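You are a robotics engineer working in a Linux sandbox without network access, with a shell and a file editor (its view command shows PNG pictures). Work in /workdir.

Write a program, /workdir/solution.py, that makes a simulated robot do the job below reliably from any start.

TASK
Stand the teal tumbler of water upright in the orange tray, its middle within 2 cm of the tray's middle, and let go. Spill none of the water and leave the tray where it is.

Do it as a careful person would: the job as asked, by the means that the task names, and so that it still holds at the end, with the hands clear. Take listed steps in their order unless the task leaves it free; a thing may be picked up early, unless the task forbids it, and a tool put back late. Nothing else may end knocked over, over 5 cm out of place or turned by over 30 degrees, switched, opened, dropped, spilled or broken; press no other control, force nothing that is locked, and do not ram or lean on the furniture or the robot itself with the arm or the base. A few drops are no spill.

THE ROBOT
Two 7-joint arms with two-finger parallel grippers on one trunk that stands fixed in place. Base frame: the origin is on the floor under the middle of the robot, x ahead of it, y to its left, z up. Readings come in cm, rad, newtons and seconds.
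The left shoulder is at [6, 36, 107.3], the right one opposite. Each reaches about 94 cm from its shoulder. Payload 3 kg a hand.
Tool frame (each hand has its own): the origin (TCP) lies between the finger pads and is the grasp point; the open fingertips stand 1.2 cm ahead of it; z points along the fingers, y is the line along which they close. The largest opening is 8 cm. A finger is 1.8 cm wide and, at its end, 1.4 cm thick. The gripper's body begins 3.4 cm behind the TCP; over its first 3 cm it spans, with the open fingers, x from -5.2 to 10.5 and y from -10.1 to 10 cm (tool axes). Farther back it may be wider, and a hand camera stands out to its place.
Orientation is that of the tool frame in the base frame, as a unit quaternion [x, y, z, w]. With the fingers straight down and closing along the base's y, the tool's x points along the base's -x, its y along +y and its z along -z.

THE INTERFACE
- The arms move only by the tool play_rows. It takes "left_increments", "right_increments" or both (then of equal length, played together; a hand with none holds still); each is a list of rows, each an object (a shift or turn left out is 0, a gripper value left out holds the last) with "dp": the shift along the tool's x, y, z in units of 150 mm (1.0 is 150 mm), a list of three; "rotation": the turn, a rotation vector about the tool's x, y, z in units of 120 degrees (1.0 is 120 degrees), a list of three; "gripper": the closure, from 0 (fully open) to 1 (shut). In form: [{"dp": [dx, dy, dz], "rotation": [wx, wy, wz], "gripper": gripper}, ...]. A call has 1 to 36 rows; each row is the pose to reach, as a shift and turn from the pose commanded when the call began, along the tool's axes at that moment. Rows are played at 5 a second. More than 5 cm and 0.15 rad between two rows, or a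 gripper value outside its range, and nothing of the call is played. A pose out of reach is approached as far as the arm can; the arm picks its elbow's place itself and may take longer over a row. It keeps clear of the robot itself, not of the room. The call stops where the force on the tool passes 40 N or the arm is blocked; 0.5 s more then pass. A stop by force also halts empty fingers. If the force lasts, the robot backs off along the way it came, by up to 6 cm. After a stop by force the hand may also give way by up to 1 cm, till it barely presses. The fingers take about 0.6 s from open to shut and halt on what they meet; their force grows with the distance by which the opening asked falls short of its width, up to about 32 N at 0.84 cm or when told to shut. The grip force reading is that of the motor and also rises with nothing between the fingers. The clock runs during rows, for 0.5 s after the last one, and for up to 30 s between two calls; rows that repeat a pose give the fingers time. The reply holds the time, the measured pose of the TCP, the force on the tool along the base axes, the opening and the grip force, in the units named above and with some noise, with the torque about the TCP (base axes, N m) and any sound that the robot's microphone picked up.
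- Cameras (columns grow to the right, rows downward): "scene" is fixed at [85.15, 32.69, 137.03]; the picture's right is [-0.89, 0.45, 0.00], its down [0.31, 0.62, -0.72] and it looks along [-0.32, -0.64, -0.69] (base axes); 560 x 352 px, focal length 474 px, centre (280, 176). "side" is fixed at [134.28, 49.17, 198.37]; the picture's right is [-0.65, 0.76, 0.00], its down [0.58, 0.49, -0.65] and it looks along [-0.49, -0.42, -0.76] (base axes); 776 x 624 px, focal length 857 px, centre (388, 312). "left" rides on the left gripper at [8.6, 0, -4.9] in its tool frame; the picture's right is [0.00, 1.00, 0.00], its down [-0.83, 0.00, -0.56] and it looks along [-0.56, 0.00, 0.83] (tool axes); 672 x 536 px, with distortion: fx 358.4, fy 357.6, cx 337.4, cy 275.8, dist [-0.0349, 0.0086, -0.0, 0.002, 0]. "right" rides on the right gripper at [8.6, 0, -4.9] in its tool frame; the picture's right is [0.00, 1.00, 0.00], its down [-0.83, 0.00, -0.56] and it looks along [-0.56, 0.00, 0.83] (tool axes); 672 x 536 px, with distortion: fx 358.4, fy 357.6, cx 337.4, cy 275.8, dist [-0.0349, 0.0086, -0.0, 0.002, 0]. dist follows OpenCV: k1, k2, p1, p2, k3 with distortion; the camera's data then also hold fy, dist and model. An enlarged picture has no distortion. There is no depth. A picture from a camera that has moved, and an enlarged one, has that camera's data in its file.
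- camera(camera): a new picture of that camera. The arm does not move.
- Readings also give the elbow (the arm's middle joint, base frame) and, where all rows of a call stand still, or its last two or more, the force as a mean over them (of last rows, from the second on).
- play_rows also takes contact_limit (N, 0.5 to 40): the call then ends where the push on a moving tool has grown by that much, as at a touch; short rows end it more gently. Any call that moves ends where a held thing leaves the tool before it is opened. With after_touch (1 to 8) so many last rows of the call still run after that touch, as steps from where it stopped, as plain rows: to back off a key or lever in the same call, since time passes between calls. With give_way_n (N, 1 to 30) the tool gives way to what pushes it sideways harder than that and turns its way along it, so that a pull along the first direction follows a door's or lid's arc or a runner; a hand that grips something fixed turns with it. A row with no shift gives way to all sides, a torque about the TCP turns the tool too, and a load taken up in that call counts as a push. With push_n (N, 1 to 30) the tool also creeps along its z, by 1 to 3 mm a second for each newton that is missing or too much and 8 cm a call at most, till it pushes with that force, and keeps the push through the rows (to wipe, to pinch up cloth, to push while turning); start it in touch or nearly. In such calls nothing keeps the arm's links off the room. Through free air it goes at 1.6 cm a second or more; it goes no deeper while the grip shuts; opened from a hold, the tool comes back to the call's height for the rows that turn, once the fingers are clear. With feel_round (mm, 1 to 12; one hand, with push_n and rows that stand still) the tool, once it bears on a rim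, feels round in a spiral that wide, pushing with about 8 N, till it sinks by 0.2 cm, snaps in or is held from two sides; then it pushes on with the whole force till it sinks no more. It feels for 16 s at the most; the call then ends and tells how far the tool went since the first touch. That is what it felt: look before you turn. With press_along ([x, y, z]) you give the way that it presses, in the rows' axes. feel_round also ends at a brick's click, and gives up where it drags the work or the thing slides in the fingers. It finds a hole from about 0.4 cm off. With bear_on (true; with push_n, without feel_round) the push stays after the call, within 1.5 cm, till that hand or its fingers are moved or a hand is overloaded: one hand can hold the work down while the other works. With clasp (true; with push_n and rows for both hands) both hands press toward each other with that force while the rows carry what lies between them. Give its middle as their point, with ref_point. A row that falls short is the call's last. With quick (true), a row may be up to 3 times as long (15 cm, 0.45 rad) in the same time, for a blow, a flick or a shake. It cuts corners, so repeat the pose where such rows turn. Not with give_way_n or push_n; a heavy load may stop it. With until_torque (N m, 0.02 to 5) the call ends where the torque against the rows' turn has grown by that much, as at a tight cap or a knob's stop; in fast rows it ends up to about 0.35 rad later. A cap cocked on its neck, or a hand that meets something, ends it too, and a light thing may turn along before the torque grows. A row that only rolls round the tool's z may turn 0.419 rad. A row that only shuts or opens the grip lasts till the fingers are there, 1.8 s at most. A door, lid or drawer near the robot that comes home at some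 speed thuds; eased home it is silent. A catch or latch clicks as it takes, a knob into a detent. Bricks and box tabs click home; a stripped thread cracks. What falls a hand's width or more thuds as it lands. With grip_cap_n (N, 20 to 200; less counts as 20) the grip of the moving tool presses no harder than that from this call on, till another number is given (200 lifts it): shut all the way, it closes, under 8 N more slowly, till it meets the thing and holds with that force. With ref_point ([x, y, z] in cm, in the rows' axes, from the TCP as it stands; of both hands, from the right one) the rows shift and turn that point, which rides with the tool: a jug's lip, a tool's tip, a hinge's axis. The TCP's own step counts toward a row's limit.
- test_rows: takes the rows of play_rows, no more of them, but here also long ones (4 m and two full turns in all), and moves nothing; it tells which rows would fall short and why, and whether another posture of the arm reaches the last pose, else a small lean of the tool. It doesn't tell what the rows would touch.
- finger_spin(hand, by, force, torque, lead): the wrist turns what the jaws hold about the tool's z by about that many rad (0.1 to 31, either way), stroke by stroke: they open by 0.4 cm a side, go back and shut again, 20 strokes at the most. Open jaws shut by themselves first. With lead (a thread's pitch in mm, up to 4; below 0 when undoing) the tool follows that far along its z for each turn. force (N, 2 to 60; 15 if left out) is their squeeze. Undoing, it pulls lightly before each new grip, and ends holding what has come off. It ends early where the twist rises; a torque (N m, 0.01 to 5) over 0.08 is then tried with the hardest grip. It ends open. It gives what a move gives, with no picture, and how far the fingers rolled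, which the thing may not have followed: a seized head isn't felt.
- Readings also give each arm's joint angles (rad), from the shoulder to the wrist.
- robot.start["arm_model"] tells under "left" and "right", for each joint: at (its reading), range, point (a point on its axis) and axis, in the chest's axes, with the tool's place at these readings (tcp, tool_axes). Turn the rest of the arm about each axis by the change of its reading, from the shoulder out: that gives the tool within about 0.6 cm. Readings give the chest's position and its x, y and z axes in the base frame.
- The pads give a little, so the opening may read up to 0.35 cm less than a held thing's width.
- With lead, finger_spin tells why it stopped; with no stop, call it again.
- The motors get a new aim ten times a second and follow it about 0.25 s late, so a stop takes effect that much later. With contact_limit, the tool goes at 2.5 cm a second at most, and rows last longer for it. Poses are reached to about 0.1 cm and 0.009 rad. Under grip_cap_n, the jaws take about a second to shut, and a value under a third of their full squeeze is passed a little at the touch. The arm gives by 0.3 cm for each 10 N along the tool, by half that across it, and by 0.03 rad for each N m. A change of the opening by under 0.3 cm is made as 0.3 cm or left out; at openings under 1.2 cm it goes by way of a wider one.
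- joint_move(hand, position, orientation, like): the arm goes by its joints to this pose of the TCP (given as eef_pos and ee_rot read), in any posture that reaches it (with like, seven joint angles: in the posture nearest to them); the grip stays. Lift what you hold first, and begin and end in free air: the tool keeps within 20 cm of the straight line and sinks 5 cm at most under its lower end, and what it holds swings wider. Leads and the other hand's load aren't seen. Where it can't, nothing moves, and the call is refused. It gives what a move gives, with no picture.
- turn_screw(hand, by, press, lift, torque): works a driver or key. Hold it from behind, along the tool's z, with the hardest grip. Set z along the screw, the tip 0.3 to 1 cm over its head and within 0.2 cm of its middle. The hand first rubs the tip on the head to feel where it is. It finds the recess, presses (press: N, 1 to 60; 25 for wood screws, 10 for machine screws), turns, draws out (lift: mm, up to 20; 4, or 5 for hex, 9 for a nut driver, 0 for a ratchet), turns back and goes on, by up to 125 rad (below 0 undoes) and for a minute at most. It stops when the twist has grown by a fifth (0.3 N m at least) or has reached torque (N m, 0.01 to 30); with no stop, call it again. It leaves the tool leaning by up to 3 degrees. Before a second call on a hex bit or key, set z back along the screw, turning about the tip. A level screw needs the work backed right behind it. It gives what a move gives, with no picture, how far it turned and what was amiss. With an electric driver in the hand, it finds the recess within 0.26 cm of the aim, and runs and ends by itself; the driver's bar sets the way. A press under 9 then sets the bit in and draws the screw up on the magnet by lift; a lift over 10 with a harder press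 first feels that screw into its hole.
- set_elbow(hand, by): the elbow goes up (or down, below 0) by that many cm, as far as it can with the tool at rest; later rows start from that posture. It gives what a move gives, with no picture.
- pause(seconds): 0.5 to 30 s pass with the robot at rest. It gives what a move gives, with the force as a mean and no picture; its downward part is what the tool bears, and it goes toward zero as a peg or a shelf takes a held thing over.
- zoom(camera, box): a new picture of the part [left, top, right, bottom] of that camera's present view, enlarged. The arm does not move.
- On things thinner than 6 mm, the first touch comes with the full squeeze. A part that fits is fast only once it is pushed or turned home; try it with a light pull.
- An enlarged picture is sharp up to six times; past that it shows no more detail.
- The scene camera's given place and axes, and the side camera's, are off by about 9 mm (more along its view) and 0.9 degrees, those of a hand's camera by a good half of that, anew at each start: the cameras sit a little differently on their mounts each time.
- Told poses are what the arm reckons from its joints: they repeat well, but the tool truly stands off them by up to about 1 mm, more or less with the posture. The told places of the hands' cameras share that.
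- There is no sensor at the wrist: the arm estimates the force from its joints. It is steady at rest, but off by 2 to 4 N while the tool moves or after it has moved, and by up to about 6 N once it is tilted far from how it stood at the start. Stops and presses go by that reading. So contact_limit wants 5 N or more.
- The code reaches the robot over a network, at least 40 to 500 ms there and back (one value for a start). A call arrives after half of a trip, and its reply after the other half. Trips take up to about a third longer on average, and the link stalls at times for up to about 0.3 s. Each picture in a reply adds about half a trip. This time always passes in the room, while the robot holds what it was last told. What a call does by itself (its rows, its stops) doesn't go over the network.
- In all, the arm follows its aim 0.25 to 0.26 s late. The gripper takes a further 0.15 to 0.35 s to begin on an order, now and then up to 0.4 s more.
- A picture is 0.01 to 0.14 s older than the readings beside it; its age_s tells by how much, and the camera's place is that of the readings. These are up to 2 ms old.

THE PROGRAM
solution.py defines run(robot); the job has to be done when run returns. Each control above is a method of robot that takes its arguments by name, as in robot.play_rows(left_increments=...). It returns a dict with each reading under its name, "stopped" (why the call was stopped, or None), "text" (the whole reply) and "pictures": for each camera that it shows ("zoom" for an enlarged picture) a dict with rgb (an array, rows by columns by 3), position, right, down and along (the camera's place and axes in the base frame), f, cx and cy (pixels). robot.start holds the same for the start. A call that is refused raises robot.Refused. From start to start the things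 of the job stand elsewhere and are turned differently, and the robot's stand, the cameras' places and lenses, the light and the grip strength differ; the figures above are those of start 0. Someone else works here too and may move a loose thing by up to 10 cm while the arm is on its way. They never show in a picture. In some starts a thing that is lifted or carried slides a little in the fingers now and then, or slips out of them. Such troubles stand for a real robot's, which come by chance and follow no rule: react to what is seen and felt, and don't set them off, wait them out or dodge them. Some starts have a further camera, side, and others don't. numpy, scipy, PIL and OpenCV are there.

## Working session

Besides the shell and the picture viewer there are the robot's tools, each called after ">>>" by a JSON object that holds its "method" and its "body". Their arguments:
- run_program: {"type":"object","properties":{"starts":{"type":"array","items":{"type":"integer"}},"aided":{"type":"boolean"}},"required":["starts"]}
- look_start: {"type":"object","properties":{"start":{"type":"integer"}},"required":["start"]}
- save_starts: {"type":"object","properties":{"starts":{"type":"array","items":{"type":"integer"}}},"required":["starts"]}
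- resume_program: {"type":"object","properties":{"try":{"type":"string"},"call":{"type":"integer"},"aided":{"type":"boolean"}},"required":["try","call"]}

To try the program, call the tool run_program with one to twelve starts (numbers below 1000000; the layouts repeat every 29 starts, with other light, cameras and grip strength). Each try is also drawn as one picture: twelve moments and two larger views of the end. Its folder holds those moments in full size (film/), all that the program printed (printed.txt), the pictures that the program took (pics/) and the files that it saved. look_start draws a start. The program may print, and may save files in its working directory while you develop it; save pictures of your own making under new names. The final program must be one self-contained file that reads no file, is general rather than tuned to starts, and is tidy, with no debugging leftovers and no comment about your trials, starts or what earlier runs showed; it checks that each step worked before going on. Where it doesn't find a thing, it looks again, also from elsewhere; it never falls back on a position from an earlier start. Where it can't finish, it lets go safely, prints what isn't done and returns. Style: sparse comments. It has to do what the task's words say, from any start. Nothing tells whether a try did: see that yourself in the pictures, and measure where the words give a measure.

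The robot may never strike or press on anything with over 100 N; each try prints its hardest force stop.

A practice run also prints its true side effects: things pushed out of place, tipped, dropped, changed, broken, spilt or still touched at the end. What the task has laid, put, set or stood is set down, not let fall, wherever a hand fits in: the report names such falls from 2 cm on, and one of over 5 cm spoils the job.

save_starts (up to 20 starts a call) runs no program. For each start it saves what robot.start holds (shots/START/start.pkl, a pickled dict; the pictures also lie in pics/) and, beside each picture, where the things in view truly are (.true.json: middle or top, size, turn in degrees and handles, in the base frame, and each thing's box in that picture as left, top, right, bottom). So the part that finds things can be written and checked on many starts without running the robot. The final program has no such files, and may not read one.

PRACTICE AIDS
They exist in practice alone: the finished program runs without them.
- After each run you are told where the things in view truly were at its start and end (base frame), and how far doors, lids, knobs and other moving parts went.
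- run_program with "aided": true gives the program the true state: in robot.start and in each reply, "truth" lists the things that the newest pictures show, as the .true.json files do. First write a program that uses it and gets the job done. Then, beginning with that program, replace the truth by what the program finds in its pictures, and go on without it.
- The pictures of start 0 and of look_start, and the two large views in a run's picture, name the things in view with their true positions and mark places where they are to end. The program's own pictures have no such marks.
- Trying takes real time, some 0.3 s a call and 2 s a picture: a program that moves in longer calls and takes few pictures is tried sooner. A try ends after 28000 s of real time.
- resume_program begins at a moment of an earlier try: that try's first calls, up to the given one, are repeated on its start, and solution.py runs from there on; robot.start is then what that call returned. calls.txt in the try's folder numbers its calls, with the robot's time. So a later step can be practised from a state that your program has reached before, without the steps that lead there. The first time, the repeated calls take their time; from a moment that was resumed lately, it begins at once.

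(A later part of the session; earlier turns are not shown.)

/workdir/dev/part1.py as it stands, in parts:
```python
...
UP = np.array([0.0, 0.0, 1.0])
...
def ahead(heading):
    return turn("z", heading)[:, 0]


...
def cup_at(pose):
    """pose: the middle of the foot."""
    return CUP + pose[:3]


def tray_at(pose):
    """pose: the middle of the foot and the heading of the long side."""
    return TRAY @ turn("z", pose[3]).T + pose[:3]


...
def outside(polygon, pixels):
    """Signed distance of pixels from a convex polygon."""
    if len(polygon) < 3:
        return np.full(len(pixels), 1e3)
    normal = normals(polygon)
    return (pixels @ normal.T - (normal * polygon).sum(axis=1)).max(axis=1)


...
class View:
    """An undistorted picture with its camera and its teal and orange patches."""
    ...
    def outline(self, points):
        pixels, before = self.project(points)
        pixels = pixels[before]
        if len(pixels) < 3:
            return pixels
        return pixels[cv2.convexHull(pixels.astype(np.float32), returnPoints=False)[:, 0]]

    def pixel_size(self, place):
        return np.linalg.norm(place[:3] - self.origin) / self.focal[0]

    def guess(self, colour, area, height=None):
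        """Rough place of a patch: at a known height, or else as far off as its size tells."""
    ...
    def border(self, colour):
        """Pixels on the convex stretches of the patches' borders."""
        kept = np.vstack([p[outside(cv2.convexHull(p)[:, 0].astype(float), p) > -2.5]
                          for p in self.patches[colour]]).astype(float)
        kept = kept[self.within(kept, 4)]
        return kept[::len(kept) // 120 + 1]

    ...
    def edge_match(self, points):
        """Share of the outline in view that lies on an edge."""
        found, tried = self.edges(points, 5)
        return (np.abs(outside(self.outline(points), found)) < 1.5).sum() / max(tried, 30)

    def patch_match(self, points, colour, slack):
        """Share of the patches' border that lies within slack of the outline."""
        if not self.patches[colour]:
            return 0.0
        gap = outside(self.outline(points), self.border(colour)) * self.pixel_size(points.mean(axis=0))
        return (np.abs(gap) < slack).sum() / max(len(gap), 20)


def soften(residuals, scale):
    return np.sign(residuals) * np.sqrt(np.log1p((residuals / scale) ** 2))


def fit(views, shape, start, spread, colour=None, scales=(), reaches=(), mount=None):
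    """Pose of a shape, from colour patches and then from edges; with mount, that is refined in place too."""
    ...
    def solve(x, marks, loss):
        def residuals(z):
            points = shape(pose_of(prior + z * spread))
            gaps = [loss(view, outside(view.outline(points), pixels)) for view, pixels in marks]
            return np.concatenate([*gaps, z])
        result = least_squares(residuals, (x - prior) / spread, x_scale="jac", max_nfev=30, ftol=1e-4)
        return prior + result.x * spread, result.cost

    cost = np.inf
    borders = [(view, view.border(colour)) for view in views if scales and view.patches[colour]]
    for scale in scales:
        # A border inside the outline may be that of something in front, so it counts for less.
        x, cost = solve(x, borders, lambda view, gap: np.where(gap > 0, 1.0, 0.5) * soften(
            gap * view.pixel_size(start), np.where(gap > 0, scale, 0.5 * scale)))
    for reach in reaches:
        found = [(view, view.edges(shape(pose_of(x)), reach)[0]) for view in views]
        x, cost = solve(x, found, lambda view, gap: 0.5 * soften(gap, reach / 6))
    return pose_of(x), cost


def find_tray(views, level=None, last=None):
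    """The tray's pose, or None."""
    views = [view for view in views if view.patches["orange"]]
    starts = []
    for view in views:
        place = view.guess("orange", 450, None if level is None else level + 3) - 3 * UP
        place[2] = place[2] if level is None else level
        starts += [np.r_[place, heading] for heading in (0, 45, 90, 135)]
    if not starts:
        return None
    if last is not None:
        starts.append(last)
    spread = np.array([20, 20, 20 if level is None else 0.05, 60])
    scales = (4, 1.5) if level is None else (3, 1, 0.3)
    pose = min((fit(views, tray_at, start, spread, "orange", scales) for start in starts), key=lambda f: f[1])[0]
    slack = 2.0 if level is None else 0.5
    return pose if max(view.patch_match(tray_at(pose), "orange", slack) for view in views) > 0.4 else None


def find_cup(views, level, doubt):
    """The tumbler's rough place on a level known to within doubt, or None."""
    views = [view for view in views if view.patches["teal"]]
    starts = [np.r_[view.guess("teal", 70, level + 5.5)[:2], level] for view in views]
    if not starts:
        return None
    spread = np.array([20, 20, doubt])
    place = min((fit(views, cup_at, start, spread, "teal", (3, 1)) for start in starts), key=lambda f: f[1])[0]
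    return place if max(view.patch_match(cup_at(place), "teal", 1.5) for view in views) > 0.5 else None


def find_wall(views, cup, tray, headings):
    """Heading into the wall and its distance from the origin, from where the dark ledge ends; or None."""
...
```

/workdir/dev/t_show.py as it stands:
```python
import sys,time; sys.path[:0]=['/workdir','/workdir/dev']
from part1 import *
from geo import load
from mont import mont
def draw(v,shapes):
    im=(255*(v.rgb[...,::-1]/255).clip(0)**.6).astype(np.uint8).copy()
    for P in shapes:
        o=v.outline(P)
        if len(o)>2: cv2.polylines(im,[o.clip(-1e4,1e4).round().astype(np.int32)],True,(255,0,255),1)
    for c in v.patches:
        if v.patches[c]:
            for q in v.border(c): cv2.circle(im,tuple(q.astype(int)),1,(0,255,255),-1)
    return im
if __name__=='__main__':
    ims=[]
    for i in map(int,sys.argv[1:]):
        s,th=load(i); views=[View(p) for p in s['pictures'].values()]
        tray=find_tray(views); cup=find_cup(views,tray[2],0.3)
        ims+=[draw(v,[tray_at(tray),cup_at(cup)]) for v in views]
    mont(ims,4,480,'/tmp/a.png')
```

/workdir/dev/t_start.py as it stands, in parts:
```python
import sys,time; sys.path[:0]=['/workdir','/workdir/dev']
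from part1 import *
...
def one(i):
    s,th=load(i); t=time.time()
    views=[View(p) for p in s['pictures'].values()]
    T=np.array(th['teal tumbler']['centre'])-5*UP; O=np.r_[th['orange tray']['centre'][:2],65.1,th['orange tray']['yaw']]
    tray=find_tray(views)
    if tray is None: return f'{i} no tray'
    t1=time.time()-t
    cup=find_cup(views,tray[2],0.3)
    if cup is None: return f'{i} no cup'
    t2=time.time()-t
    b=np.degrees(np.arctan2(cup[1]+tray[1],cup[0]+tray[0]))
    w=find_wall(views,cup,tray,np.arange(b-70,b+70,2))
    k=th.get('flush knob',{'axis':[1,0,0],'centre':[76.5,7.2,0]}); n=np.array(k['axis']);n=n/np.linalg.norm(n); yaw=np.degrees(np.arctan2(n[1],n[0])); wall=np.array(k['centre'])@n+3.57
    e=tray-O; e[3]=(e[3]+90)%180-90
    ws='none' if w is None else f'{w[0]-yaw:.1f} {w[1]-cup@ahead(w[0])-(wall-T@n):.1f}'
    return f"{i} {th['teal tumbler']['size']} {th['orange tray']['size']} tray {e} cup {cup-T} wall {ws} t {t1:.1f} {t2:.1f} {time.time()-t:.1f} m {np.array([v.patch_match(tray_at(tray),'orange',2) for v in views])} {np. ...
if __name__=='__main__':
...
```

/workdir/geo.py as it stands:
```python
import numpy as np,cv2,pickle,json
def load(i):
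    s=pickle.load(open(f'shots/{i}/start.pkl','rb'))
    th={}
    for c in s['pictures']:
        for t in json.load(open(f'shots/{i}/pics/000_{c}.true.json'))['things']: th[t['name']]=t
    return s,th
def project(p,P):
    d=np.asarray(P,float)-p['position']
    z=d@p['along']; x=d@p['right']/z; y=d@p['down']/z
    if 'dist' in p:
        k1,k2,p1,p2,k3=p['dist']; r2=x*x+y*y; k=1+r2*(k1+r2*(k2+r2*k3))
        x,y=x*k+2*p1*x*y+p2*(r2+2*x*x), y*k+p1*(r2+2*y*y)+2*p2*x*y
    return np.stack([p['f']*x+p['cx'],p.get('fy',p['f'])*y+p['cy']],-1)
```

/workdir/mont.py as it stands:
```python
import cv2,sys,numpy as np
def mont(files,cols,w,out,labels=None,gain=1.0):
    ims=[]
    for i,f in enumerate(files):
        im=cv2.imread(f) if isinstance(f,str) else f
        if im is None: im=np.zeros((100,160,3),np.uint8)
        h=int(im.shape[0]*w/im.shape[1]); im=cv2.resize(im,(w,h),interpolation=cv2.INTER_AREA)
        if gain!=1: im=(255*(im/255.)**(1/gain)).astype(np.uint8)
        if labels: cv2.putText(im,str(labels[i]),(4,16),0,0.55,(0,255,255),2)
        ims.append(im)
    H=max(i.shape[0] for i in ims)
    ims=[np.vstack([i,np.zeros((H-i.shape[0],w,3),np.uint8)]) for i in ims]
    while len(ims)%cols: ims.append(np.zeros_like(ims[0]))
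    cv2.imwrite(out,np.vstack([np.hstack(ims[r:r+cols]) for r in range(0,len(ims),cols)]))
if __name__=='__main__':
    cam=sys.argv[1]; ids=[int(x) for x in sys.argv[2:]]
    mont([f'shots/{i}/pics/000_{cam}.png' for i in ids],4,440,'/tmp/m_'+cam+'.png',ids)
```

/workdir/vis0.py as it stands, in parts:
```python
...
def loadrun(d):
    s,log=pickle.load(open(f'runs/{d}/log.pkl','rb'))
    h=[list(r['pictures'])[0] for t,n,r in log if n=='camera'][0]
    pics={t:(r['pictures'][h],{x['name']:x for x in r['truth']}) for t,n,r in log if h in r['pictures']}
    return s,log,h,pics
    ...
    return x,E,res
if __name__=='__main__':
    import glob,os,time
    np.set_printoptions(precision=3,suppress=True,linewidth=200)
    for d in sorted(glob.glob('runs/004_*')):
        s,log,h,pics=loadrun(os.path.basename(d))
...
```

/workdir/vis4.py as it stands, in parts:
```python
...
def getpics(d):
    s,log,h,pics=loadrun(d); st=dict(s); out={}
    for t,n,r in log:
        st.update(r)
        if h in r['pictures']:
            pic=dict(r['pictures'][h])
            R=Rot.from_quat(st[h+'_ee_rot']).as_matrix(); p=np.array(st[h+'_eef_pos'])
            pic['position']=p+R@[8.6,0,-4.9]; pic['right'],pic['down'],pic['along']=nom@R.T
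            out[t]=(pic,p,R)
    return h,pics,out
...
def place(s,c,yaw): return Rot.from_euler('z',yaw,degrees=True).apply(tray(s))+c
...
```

View /tmp/a.png

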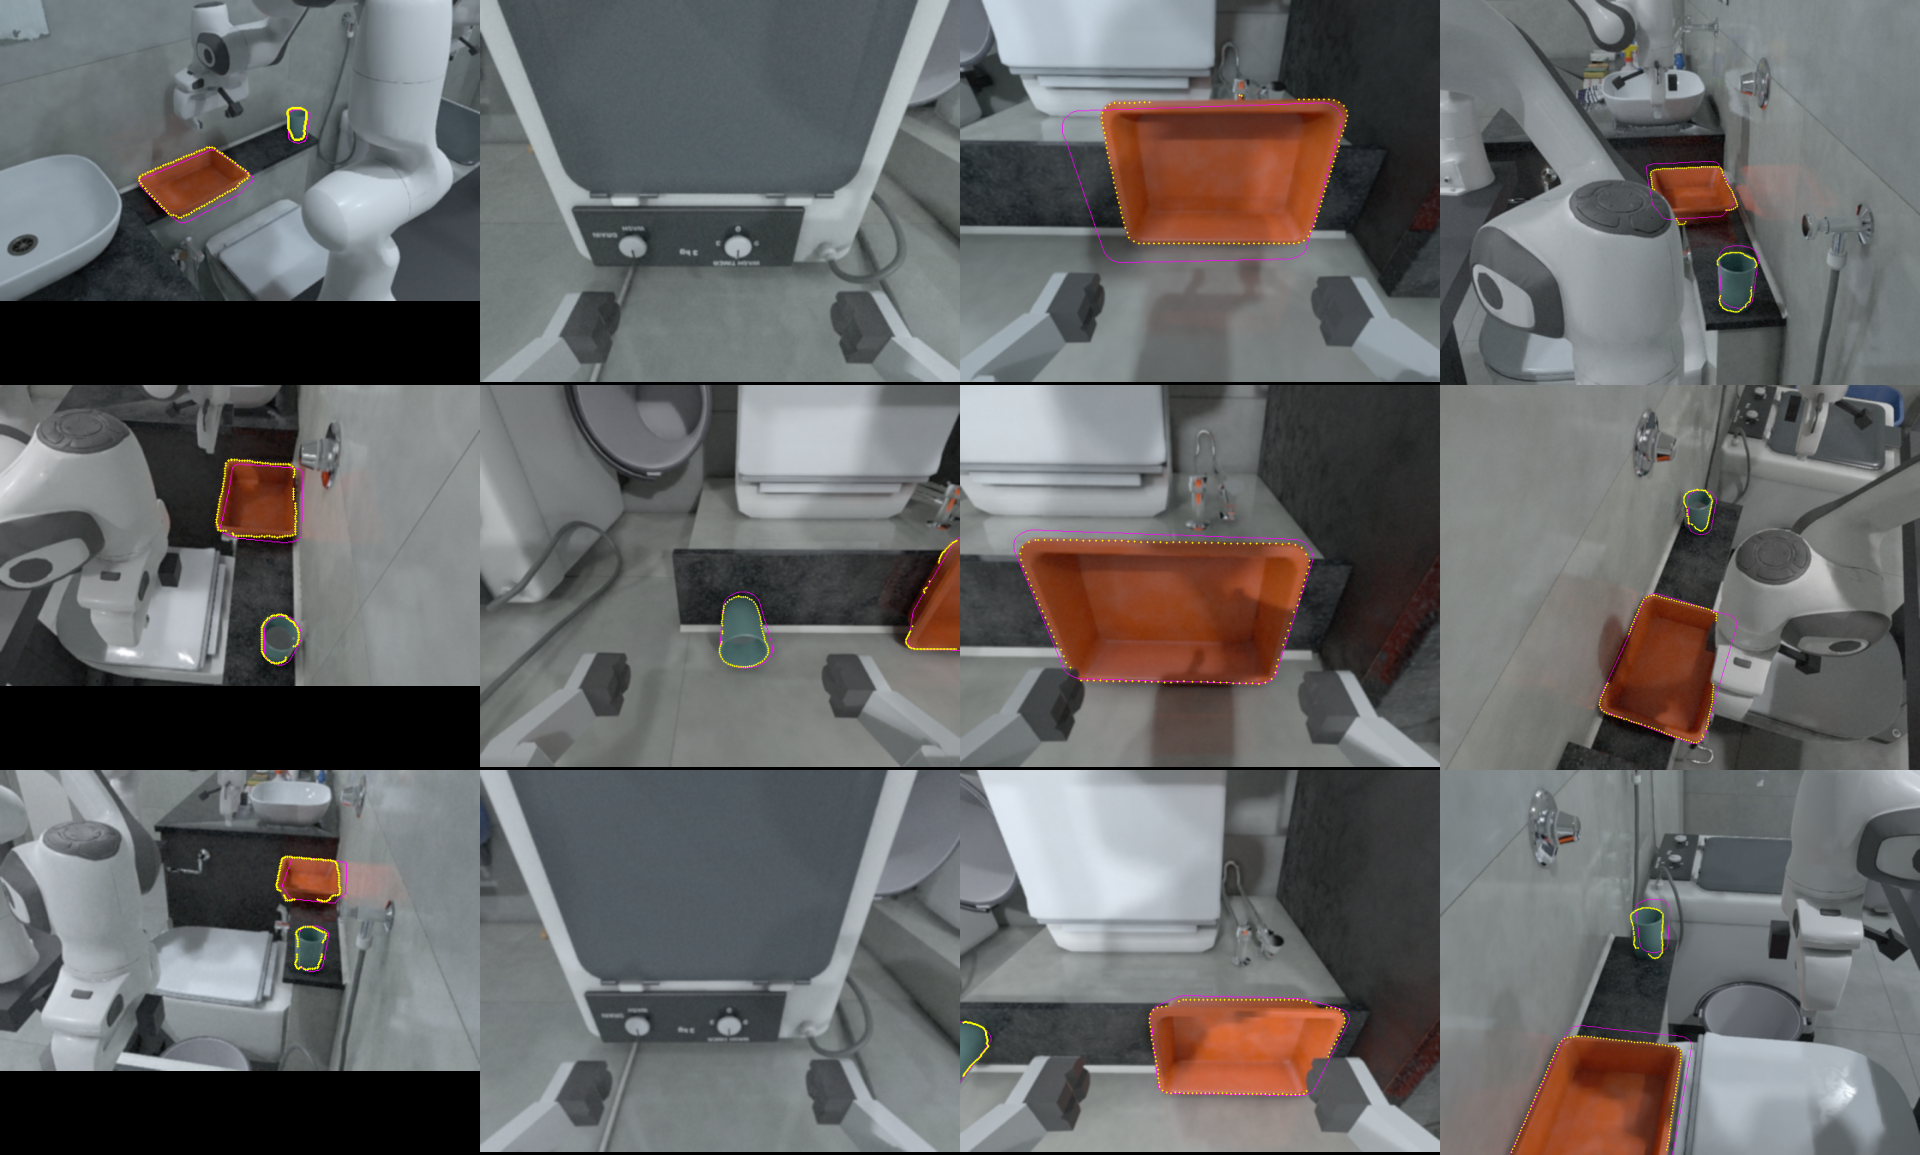

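```bash
cd /workdir && python - <<'EOF'
s=open('dev/part1.py').read()
s=s.replace('''    def pixel_size(self, place):
        return np.linalg.norm(place[:3] - self.origin) / self.focal[0]

''','')
s=s.replace('''        gap = outside(self.outline(points), self.border(colour)) * self.pixel_size(points.mean(axis=0))
''','''        gap = outside(self.outline(points), self.border(colour))
''').replace("within slack of the outline","within slack pixels of the outline")
s=s.replace('''        x, cost = solve(x, borders, lambda view, gap: np.where(gap > 0, 1.0, 0.5) * soften(
            gap * view.pixel_size(start), np.where(gap > 0, scale, 0.5 * scale)))
''','''        x, cost = solve(x, borders, lambda gap: np.where(gap > 0, soften(gap, scale), 0.6 * soften(gap, 0.6 * scale)))
''').replace("lambda view, gap: 0.5 * soften","lambda gap: 0.5 * soften").replace("loss(view, outside(","loss(outside(")
s=s.replace("scales = (4, 1.5) if level is None else (3, 1, 0.3)","scales = (40, 15) if level is None else (40, 12, 4)").replace("slack = 2.0 if level is None else 0.5","slack = 15 if level is None else 6")
s=s.replace('"teal", (3, 1))','"teal", (30, 10))').replace('"teal", 1.5)','"teal", 12)')
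open('dev/part1.py','w').write(s)
t=open('dev/t_start.py').read()
t=t.replace("'orange',2)","'orange',15)").replace("'teal',1.5)","'teal',12)").replace("{th['teal tumbler']['size']} {th['orange tray']['size']} ","").replace("Pool(4)","Pool(2)")
t=t.replace("views=[View(p) for p in s['pictures'].values()]","views=[View(p) for k,p in s['pictures'].items() if k!='side' or os.environ.get('SIDE')]").replace("import sys,time","import sys,time,os")
open('dev/t_start.py','w').write(t)
EOF
OMP_NUM_THREADS=1 python dev/t_start.py;  SIDE=1 OMP_NUM_THREADS=1 python dev/t_start.py 11 28 38 3 14
```

```text
0 tray [ 0.4  0.5 -0.5  1.2] cup [ 0.5  0.1 -0.8] wall -0.3 0.2 t 0.9 1.0 1.4 m [1. 1. 1.] [1. 1. 1.]
1 tray [0.1 0.  0.3 0.1] cup [-0.5  0.1  0.3] wall 0.1 -0.2 t 0.9 1.0 1.5 m [1. 1. 1.] [1. 1. 1.]
2 tray [-0.4 -0.6  0.4 -0. ] cup [-0.8 -0.5  0.3] wall 0.4 -0.4 t 1.1 1.2 1.6 m [1. 1. 1.] [1.  1.  0.8]
3 tray [-0.7  0.1  0.8  1.8] cup [-1.  -0.4  1. ] wall 0.6 -0.0 t 1.4 1.5 2.0 m [1.  0.8 1. ] [0.9 1.  1. ]
4 tray [ 0.2  0.4 -0.2 -0.2] cup [ 0.3 -0.4 -0.3] wall 0.6 -2.5 t 0.7 0.8 1.2 m [1. 0. 1.] [0.8 0.  1. ]
5 tray [ 0.1 -0.7  0.1  0.4] cup [-0.  -0.1  0. ] wall -1.7 -0.5 t 1.2 1.2 1.7 m [0.9 1.  1. ] [1. 1. 0.]
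6 tray [ 0.3  0.2 -0.2  0.9] cup [-0.2 -0.1 -0.1] wall 0.4 -0.2 t 0.5 0.6 1.1 m [1. 0. 1.] [1. 1. 1.]
7 tray [ 0.8  0.1 -0.2 -0. ] cup [ 0.2 -0.2 -0.1] wall -0.1 -0.0 t 1.4 1.5 1.9 m [0.9 0.9 1. ] [1. 1. 0.]
8 tray [ 0.4  0.2  0.5 -2.5] cup [-0.4 -0.2  0.7] wall -1.4 -0.1 t 1.0 1.1 1.5 m [0.8 1.  1. ] [0.5 1.  1. ]
9 tray [-0.2 -0.2 -0.   0.3] cup [-0.2 -0.5  0.2] wall 0.7 0.3 t 1.1 1.2 1.6 m [1. 1. 1.] [1. 1. 1.]
10 tray [-0.2  0.1 -0.1  2.4] cup [ 0.2  0.3 -0. ] wall 1.1 -0.4 t 1.1 1.3 1.8 m [1. 1. 1.] [1.  1.  0.5]
11 tray [-0.4  0.3  0.6 -0.2] cup [ 5.8 -7.2  0.6] wall -0.5 -7.4 t 0.7 0.7 1.1 m [0.6 0.  1. ] [1. 0. 0.]
12 tray [ 0.6  0.1 -0.3 -0.1] cup [ 0.7 -0.3 -0.5] wall 0.9 0.3 t 1.1 1.2 1.7 m [1. 1. 1.] [1. 1. 1.]
13 tray [-0.2 -0.2 -0.2  1.1] cup [-0.8 -0.7  0.2] wall 1.3 0.3 t 1.4 1.5 1.9 m [1. 1. 1.] [1. 1. 1.]
14 tray [0.1 0.5 1.  0.7] cup [-0.5 -0.2  0.3] wall 0.0 -0.0 t 1.1 1.2 1.6 m [1.  0.7 1. ] [1. 1. 0.]
15 tray [-0.7 -0.1  0.7  0.1] cup [-0.3 -1.1  0.4] wall -0.2 -0.0 t 0.6 0.8 1.2 m [0.9 0.  1. ] [1.  1.  0.8]
16 tray [ 0.4 -0.5 -0.5  0.2] cup [-0.9  0.1 -0.1] wall -0.1 -0.4 t 0.6 0.7 1.2 m [1. 0. 1.] [1. 1. 1.]
17 tray [0.4 0.4 0.3 0.9] cup [ 0. -0.  0.] wall 0.2 -0.1 t 1.3 1.3 1.8 m [0.9 0.7 1. ] [1. 1. 0.]
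18 tray [-0.2  0.2  0.2  0.8] cup [-0.7 -0.7  0.3] wall -0.7 -0.0 t 0.7 0.7 1.2 m [1. 0. 1.] [1. 0. 1.]
19 tray [-0.5 -0.7  0.4  1.7] cup [-0.5 -0.2  0.1] wall -0.5 -0.5 t 1.2 1.2 1.7 m [1. 1. 1.] [1. 1. 0.]
20 tray [ 0.1 -0.   0.2 -0.4] cup [-0.3 -0.3  0.2] wall 0.2 -0.1 t 0.9 0.9 1.4 m [1. 1. 1.] [1. 1. 0.]
21 tray [ 0.8  0.1 -0.7  1.2] cup [ 0.9 -0.5 -0.7] wall -1.3 -0.0 t 0.5 0.5 1.0 m [1. 0. 1.] [1. 1. 0.]
22 tray [ 0.4  0.1  0.  -0.1] cup [-0.3  0.5  0.1] wall 0.9 -0.1 t 0.5 0.6 1.0 m [1. 0. 1.] [1. 1. 0.]
23 tray [ 0.2 -0.2 -0.8  0.4] cup [-0.  -0.5 -0.9] wall 0.9 -0.2 t 1.0 1.1 1.6 m [1. 1. 1.] [1. 1. 1.]
24 tray [-0.9  0.7  0.6  0. ] cup [-0.2 -0.1  0.2] wall 0.4 -0.2 t 0.6 0.7 1.2 m [1. 0. 1.] [1.  1.  0.6]
25 tray [0.1 0.2 0.1 0. ] cup [-0.2 -0.7 -0. ] wall -1.2 -0.3 t 0.5 0.6 1.0 m [1. 0. 1.] [1. 1. 1.]
26 tray [-0.1  0.2  0.2  0.6] cup [0.1 0.1 0.3] wall 0.1 -0.3 t 1.0 1.0 1.5 m [1. 1. 1.] [1. 1. 0.]
27 tray [-0.5 -0.1 -0.3  0.5] cup [-0.8  0.9  0.2] wall 0.9 -0.9 t 0.6 0.7 1.1 m [1. 0. 1.] [1. 0. 1.]
28 tray [-0.6 -0.4  0.5 -0.6] cup [-2.4  0.2  0.9] wall 0.3 0.8 t 1.1 1.1 1.6 m [1. 1. 1.] [1. 1. 0.]
29 tray [-0.4  0.7  0.7  1.1] cup [-0.3  0.8  0.7] wall -0.2 0.5 t 1.2 1.3 1.8 m [1. 1. 1.] [1. 1. 1.]
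30 tray [-0.2 -0.1 -0.2  0.5] cup [-0.7 -0.4  0.1] wall -0.2 1.5 t 1.3 1.5 1.9 m [1. 1. 1.] [1. 1. 1.]
31 tray [ 0.2  0.  -0.4  0.2] cup [-0.  -0.3 -0.3] wall 0.5 -0.1 t 1.0 1.1 1.6 m [1. 1. 1.] [1. 1. 1.]
32 tray [-0.1 -0.2  0.5  0.1] cup [-0.5 -0.3  0.4] wall 0.4 0.0 t 0.5 0.7 1.1 m [1. 0. 1.] [1. 1. 1.]
33 tray [ 0.8 -0.3 -1.   0.3] cup [-0.3  0.2 -0.3] wall 0.6 0.2 t 0.5 0.7 1.1 m [1. 0. 1.] [1. 1. 1.]
34 tray [ 0.3  0.7  0.2 -0.7] cup [ 0.   0.2 -0. ] wall -1.0 0.7 t 1.0 1.1 1.5 m [1. 1. 1.] [0. 1. 1.]
35 tray [ 0.2  0.2 -0.6  0.3] cup [-0.  -0.2 -0.8] wall 0.4 0.9 t 0.6 0.6 1.1 m [1. 0. 1.] [1. 1. 0.]
36 tray [-0.5  0.8  0.2  2.3] cup [-0.5  0.3  0.6] wall 0.1 -0.0 t 1.1 1.2 1.6 m [1. 1. 1.] [1. 1. 0.]
37 tray [0.6 0.6 0.4 0.7] cup [0.1 0.3 0.4] wall -1.2 -0.3 t 0.5 0.6 1.0 m [1. 0. 1.] [1. 1. 1.]
38 tray [-1.6 -0.4  1.1 -0.9] cup [-2.2  0.3  1. ] wall 1.1 -0.8 t 0.6 0.7 1.0 m [1. 0. 1.] [1. 0. 1.]
39 tray [ 0.5 -0.1 -0.6  1.2] cup [ 0.7  0.4 -0.4] wall 1.0 -0.1 t 0.4 0.5 1.0 m [1. 0. 1.] [1. 1. 1.]
11 tray [-0.4  0.3  0.9 -0.1] cup [ 0.1 -0.7  1.5] wall 0.4 0.1 t 1.2 1.2 1.8 m [0.8 0.  1.  1. ] [1. 0. 0. 1.]
28 tray [-0.7 -0.4  0.6 -0.4] cup [-1.8  0.2  0.7] wall 0.2 0.3 t 2.1 2.2 2.8 m [1. 1. 1. 1.] [1. 1. 0. 1.]
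38 tray [-0.3  0.4 -0.2  0.4] cup [-0.9 -0.8 -0.1] wall 0.9 -2.0 t 1.2 1.3 1.8 m [1. 0. 1. 1.] [1.  0.  1.  0.9]
3 tray [-1.  -0.2  0.9  1.9] cup [-1.3 -0.4  1.1] wall 0.5 -0.4 t 2.5 2.7 3.3 m [0.8 0.8 1.  1. ] [0.9 1.  1.  1. ]
14 tray [0.1 0.3 1.1 0.5] cup [-0.4 -0.2  0.4] wall -0.1 -0.1 t 1.9 2.1 2.6 m [1.  0.7 1.  1. ] [1. 1. 0. 1.]
```

```bash
cd /workdir && cat > dev/t_log.py <<'EOF'
import sys,time,os,glob,pickle; sys.path[:0]=['/workdir','/workdir/dev']
from part1 import *
from vis0 import loadrun
np.set_printoptions(precision=2,suppress=True,linewidth=220)
def getpics(d):
    s,log,h,pics=loadrun(d); st=dict(s); out={}
    for t,n,r in log:
        st.update(r)
        if h in r['pictures']:
            out[t]=(r['pictures'][h],(np.array(st[h+'_eef_pos']),Rotation.from_quat(st[h+'_ee_rot']).as_matrix()),{x['name']:x for x in r['truth']})
    return s,h,out
def one(d):
    s,h,P=getpics(os.path.basename(d)); o=[d]
    tr=lambda k:np.array(P[k][2]['teal tumbler']['centre'])-5*UP
    T=tr('v0'); mount=np.zeros(6); t=time.time()
    views=[View(P[k][0],P[k][1],mount) for k in ['v0','v1','v2','v3']]
    c=find_cup(views,65.1+2,3)
    c2,_=fit(views,cup_at,c,np.array([5,5,5.]),'teal',(8,),(8,4,3),mount)
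    o.append(f'  rough {c-T} fine {c2-T} mount {mount} match {np.array([v.edge_match(cup_at(c2)) for v in views])} {time.time()-t:.1f}s')
    O=P['v0'][2].get('orange tray') or P['back2'][2]['orange tray']; O=np.r_[O['centre'][:2],65.1,O['yaw']]
    k={x['name']:x for x in s['truth']}['flush knob']; n=np.array(k['axis']);n=n/np.linalg.norm(n); yaw=np.degrees(np.arctan2(n[1],n[0])); wall=np.array(k['centre'])@n+3.57
    w=find_wall(views,c2,O,np.arange(yaw-5.2,yaw+5,.5))
    o.append(f'  wall {w[0]-yaw:.1f} {w[1]-c2@ahead(w[0])-(wall-T@n):.2f}')
    for k in ['pre','near','at','grip','set','open','back','back2']:
        if k not in P: continue
        v=View(P[k][0],P[k][1],mount); lev=c2[2]+(0.4 if k in('set','open','back','back2') else 0)
        c=find_cup([v],lev,0.02)
        if c is None: o.append(f'  {k} none'); continue
        c3,_=fit([v],cup_at,c,np.array([5,5,.02]),reaches=(12,6,3))
        o.append(f'  {k} rough {c-tr(k)} fine {c3-tr(k)} edge {v.edge_match(cup_at(c3)):.2f} patch {v.patch_match(cup_at(c3),"teal",6):.2f}')
    for k in ['carry','lower','set','back','back2','v0','v3']:
        if k not in P: continue
        v=View(P[k][0],P[k][1],mount); t=time.time()
        y=find_tray([v],c2[2])
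        if y is None: o.append(f'  tray {k} none'); continue
        e=y-O; e[3]=(e[3]+90)%180-90
        o.append(f'  tray {k} {e} {v.patch_match(tray_at(y),"orange",6):.2f} {time.time()-t:.1f}s')
    return '\n'.join(o)
if __name__=='__main__':
    from multiprocessing import Pool
    for r in Pool(2).map(one,sorted(glob.glob('runs/004_*'))): print(r)
EOF
OMP_NUM_THREADS=1 python dev/t_log.py
```

```text
runs/004_start0
  rough [-0.25 -0.29 -0.1 ] fine [ 0.05 -0.01  0.06] mount [ 0.25  0.26  0.19 -0.24 -0.35  0.72] match [0.87 0.88 0.89 0.98] 0.8s
  wall -0.2 -0.10
  pre rough [ 0.24 -0.17  0.06] fine [ 0.17 -0.13  0.07] edge 0.71 patch 0.98
  near rough [ 0.15 -0.19  0.06] fine [ 0.1  -0.13  0.04] edge 0.82 patch 0.63
  at rough [ 0.09 -0.15  0.06] fine [ 0.05 -0.09  0.09] edge 0.92 patch 0.90
  grip rough [ 0.13 -0.14  0.06] fine [ 0.08 -0.05  0.09] edge 0.89 patch 0.88
  set rough [ 5.28 -0.16  0.07] fine [5.34 0.05 0.07] edge 0.47 patch 0.22
  open rough [ 5.46 -0.18  0.07] fine [5.24 0.02 0.06] edge 0.51 patch 0.25
  back rough [-0.09 -0.15  0.06] fine [0.02 0.   0.03] edge 0.84 patch 0.62
  back2 rough [ 4.52 -2.83  0.06] fine [ 5.39 -3.56  0.06] edge 0.34 patch 0.25
  tray carry [ 0.19  0.1   0.07 -0.34] 1.00 0.3s
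  tray lower [ 0.28  0.48  0.06 -0.85] 0.99 0.2s
  tray set [-0.02  0.63  0.06  0.74] 1.00 0.1s
  tray back [-0.07  0.12  0.11  1.11] 1.00 0.1s
  tray back2 [-0.06  0.14  0.04  0.9 ] 1.00 0.1s
  tray v0 [ -4.71   0.29   0.06 -89.19] 1.00 0.2s
  tray v3 [-0.22  0.12  0.06  1.03] 1.00 0.2s
runs/004_start11
  rough [ 0.12  0.37 -0.29] fine [0.04 0.04 0.02] mount [-0.25  0.46  0.07 -0.2   0.27  0.51] match [0.98 0.96 1.   0.84] 0.8s
  wall -0.2 0.08
  pre rough [ 0.24 -0.04  0.03] fine [-0.03 -0.01  0.08] edge 0.70 patch 0.85
  near rough [0.35 0.04 0.03] fine [0.01 0.03 0.05] edge 0.90 patch 0.76
  at rough [-0.06  0.02  0.02] fine [-0.14  0.02  0.03] edge 0.74 patch 0.94
  grip rough [-0.07 -0.01  0.02] fine [-0.14  0.    0.03] edge 0.74 patch 0.95
  set rough [ 0.47 -0.07 -0.07] fine [ 0.13 -0.1  -0.07] edge 0.51 patch 0.34
  open none
  back rough [0.38 0.02 0.02] fine [ 0.   -0.05  0.06] edge 0.94 patch 0.55
  back2 rough [-0.09 -0.05  0.02] fine [ 0.08 -0.11  0.04] edge 0.91 patch 0.94
  tray carry [-0.1   0.12  0.15 -0.5 ] 1.00 0.2s
  tray lower [-0.09  0.06  0.06 -0.72] 1.00 0.2s
  tray set [-0.2   0.08  0.08 -0.75] 1.00 0.2s
  tray back [-0.13  0.06  0.14 -0.17] 0.99 0.2s
  tray back2 [ 0.02 -0.01  0.08  0.18] 1.00 0.2s
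  tray v0 none
  tray v3 none
runs/004_start12
  rough [-0.09 -0.56  0.37] fine [-0.08  0.    0.  ] mount [ 0.68  0.1   0.33 -0.87  0.19 -0.64] match [0.92 0.96 0.89 0.99] 0.8s
  wall -0.2 -0.12
  pre rough [ 0.25 -0.02  0.  ] fine [-0.03  0.05 -0.02] edge 0.68 patch 0.82
  near rough [0.2  0.09 0.  ] fine [ 0.13  0.06 -0.01] edge 0.72 patch 0.75
  at rough [0.16 0.04 0.  ] fine [0.07 0.06 0.03] edge 0.90 patch 0.91
  grip rough [0.15 0.02 0.  ] fine [0.07 0.03 0.02] edge 0.81 patch 0.89
  set rough [0.55 0.21 0.  ] fine [0.01 0.07 0.02] edge 0.94 patch 0.07
  open rough [0.54 0.23 0.  ] fine [-0.02  0.07  0.02] edge 0.91 patch 0.02
  back rough [ 0.04 -0.26  0.  ] fine [-0.04  0.04 -0.01] edge 0.91 patch 0.65
  back2 rough [5.42 0.89 0.  ] fine [6.19 1.13 0.  ] edge 0.50 patch 0.34
  tray carry [ 0.19  0.42  0.02 -2.92] 1.00 0.2s
  tray lower [-0.34  0.22  0.   -3.91] 1.00 0.2s
  tray set [-0.01  0.03  0.   -7.04] 1.00 0.2s
  tray back [-0.05  0.12  0.03 -0.37] 1.00 0.2s
  tray back2 [-0.1  -0.02 -0.02 -0.59] 1.00 0.2s
  tray v0 [ 0.51  0.39  0.   -2.22] 0.97 0.2s
  tray v3 [-2.96 -3.24  0.   89.26] 0.97 0.1s
runs/004_start15
  rough [ 0.1  -0.26  0.25] fine [ 0.   -0.   -0.09] mount [ 0.23  0.28  1.17 -0.76  0.13 -0.18] match [0.89 0.95 0.86 0.98] 0.9s
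  wall -1.2 -0.02
  pre rough [ 2.42 -0.38 -0.09] fine [ 1.47 -0.37 -0.09] edge 0.53 patch 0.53
  near rough [ 1.62 -0.21 -0.09] fine [ 1.2  -0.31 -0.09] edge 0.58 patch 0.42
  at rough [ 0.31  0.1  -0.09] fine [ 0.14  0.09 -0.07] edge 0.89 patch 0.80
  grip rough [ 0.55 -0.01 -0.09] fine [ 0.14  0.08 -0.07] edge 0.88 patch 0.56
  set none
  open none
  back none
  back2 rough [ 4.01 -0.03 -0.09] fine [ 3.62  0.53 -0.09] edge 0.38 patch 0.41
  tray carry [-0.19  0.17 -0.05 -0.27] 1.00 0.2s
  tray lower [-0.2   0.23 -0.15 -0.68] 1.00 0.2s
  tray set [-0.23  0.23 -0.16 -0.58] 1.00 0.2s
  tray back [-0.05  0.19 -0.07  0.6 ] 1.00 0.3s
  tray back2 [-0.1   0.03 -0.12  0.51] 1.00 0.2s
  tray v0 [ -3.08  -2.91  -0.09 -89.41] 1.00 0.2s
  tray v3 [ -3.25  -3.01  -0.09 -89.79] 1.00 0.1s
runs/004_start2
  rough [-0.43 -0.26  0.28] fine [-0.01 -0.02  0.14] mount [ 0.26  0.6   1.25 -0.69  0.24  0.11] match [0.93 0.96 0.91 0.98] 0.7s
  wall -0.7 -0.12
  pre rough [ 0.54 -0.04  0.14] fine [ 0.15 -0.1   0.13] edge 0.76 patch 0.58
  near rough [0.23 0.05 0.14] fine [ 0.1  -0.02  0.14] edge 0.81 patch 0.72
  at rough [0.23 0.03 0.14] fine [0.13 0.03 0.16] edge 0.80 patch 0.89
  grip rough [0.23 0.01 0.14] fine [ 0.12 -0.    0.16] edge 0.82 patch 0.85
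  set rough [ 1.26 -0.22  0.14] fine [ 0.97 -0.35  0.14] edge 0.71 patch 0.08
  open none
  back rough [-0.22  0.23  0.14] fine [0.01 0.01 0.1 ] edge 0.90 patch 0.67
  back2 rough [-0.28 -0.05  0.14] fine [-0.02 -0.08  0.14] edge 1.00 patch 0.73
  tray carry [-0.08  0.05  0.19 -0.07] 1.00 0.2s
  tray lower [-0.12  0.1   0.07 -0.54] 1.00 0.2s
  tray set [-0.13  0.09  0.04 -0.25] 1.00 0.2s
  tray back [0.08 0.12 0.17 1.02] 1.00 0.2s
  tray back2 [ 0.12 -0.07  0.11  0.7 ] 1.00 0.1s
  tray v0 [ -3.16  -3.15   0.14 -88.3 ] 0.99 0.2s
  tray v3 [ 0.03 -0.08  0.14 -0.38] 1.00 0.1s
runs/004_start20
  rough [-0.22 -0.14  0.07] fine [-0.06 -0.04 -0.02] mount [ 0.07  0.14  0.23 -0.12 -0.26 -0.44] match [0.94 0.89 0.97 0.86] 0.8s
  wall -0.7 -0.08
  pre rough [ 0.25 -0.35 -0.02] fine [ 0.1  -0.19 -0.01] edge 0.88 patch 0.95
  near rough [ 0.17 -0.24 -0.02] fine [ 0.05 -0.11  0.  ] edge 0.88 patch 0.75
  at rough [ 0.07 -0.13 -0.01] fine [-0.04  0.01 -0.01] edge 0.80 patch 0.72
  grip rough [ 0.08 -0.12 -0.01] fine [-0.02  0.02 -0.01] edge 0.79 patch 0.83
  set none
  open none
  back rough [ 0.63 -0.36 -0.02] fine [ 0.15 -0.08 -0.01] edge 0.83 patch 0.64
  back2 rough [-0.04  0.01 -0.02] fine [ 0.06 -0.07  0.01] edge 0.94 patch 0.69
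  tray carry [ 0.67  0.08  0.02 -1.64] 0.99 0.3s
  tray lower [ 1.25  0.77 -0.02 -1.42] 1.00 0.2s
  tray set [ 1.29  0.67 -0.02 -1.65] 0.99 0.2s
  tray back [-0.11  0.02  0.12  0.3 ] 0.92 0.3s
  tray back2 [-0.02  0.1   0.04  0.16] 1.00 0.2s
  tray v0 [-6.53 -7.01 -0.03 -1.16] 0.69 0.2s
  tray v3 [ 0.26 -0.04 -0.03  0.45] 0.99 0.2s
runs/004_start25
  rough [ 0.24  0.14 -0.02] fine [-0.02 -0.02 -0.03] mount [-0.25  0.11  0.07 -0.51 -0.18  0.37] match [0.86 0.93 0.84 0.93] 0.8s
  wall 0.3 -0.02
  pre rough [ 0.77 -0.1  -0.02] fine [ 0.14  0.01 -0.03] edge 0.85 patch 0.78
  near rough [ 0.71 -0.02 -0.03] fine [ 0.07 -0.   -0.02] edge 0.84 patch 0.44
  at rough [ 0.23 -0.04 -0.03] fine [ 0.07 -0.02 -0.01] edge 0.86 patch 0.77
  grip rough [ 0.24 -0.01 -0.03] fine [ 0.06 -0.01 -0.01] edge 0.83 patch 0.78
  set none
  open none
  back none
  back2 rough [-0.16 -0.2   0.37] fine [-0.12  0.25  0.37] edge 0.43 patch 0.89
  tray carry [-0.09 -0.06  0.01  0.51] 1.00 0.3s
  tray lower [-0.15 -0.21 -0.06  1.21] 1.00 0.1s
  tray set [-0.23 -0.14 -0.09  0.97] 1.00 0.2s
  tray back [-0.    0.05  0.    0.87] 1.00 0.2s
  tray back2 [-0.02  0.04 -0.04  1.14] 1.00 0.1s
  tray v0 none
  tray v3 none
runs/004_start9
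  rough [ 0.27 -0.21 -0.1 ] fine [0.  0.  0.1] mount [ 0.16  0.17 -0.33 -0.15 -0.11 -0.13] match [0.9  0.96 0.97 0.84] 0.8s
  wall -0.2 0.06
  pre rough [ 0.36 -0.05  0.13] fine [ 0.16 -0.02  0.13] edge 0.75 patch 0.61
  near rough [ 0.47 -0.03  0.1 ] fine [ 0.03 -0.02  0.13] edge 0.92 patch 0.62
  at rough [ 0.09 -0.03  0.11] fine [-0.1  -0.01  0.12] edge 0.71 patch 0.80
  grip rough [ 0.15 -0.04  0.11] fine [-0.09 -0.03  0.11] edge 0.73 patch 0.81
  set rough [ 0.89 -0.13  0.11] fine [ 0.64 -0.27  0.1 ] edge 0.74 patch 0.19
  open rough [ 0.82 -0.11  0.11] fine [ 0.45 -0.18  0.11] edge 0.67 patch 0.16
  back rough [0.26 0.14 0.1 ] fine [-0.04 -0.02  0.1 ] edge 0.88 patch 0.75
  back2 rough [5.98 0.07 0.11] fine [6.98 0.14 0.1 ] edge 0.37 patch 0.33
  tray carry [-0.18  0.19  0.24 -0.11] 1.00 0.2s
  tray lower [-0.16  0.16  0.17 -0.32] 1.00 0.2s
  tray set [-0.16  0.18  0.15 -0.37] 1.00 0.2s
  tray back [-0.13  0.14  0.21  0.66] 1.00 0.2s
  tray back2 [0.03 0.12 0.14 0.6 ] 1.00 0.2s
  tray v0 none
  tray v3 none
```

```bash
cd /workdir && cat > /tmp/s.py <<'EOF'
import sys; sys.path[:0]=['/workdir','/workdir/dev']
from t_log import *
from t_show import draw
from mont import mont
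ims=[];lab=[]
for d,ks in [('0',['carry','set','back','back2']),('15',['pre','near','back','back2']),('20',['lift2','carry','lower','back2'])]:
    s,h,P=getpics('004_start'+d)
    for k in ks:
        v=View(P[k][0],P[k][1]); ims.append(draw(v,[])); lab.append(d+k)
mont(ims,4,480,'/tmp/a.png',lab)
EOF
python /tmp/s.py
```

```text
(no output)
```

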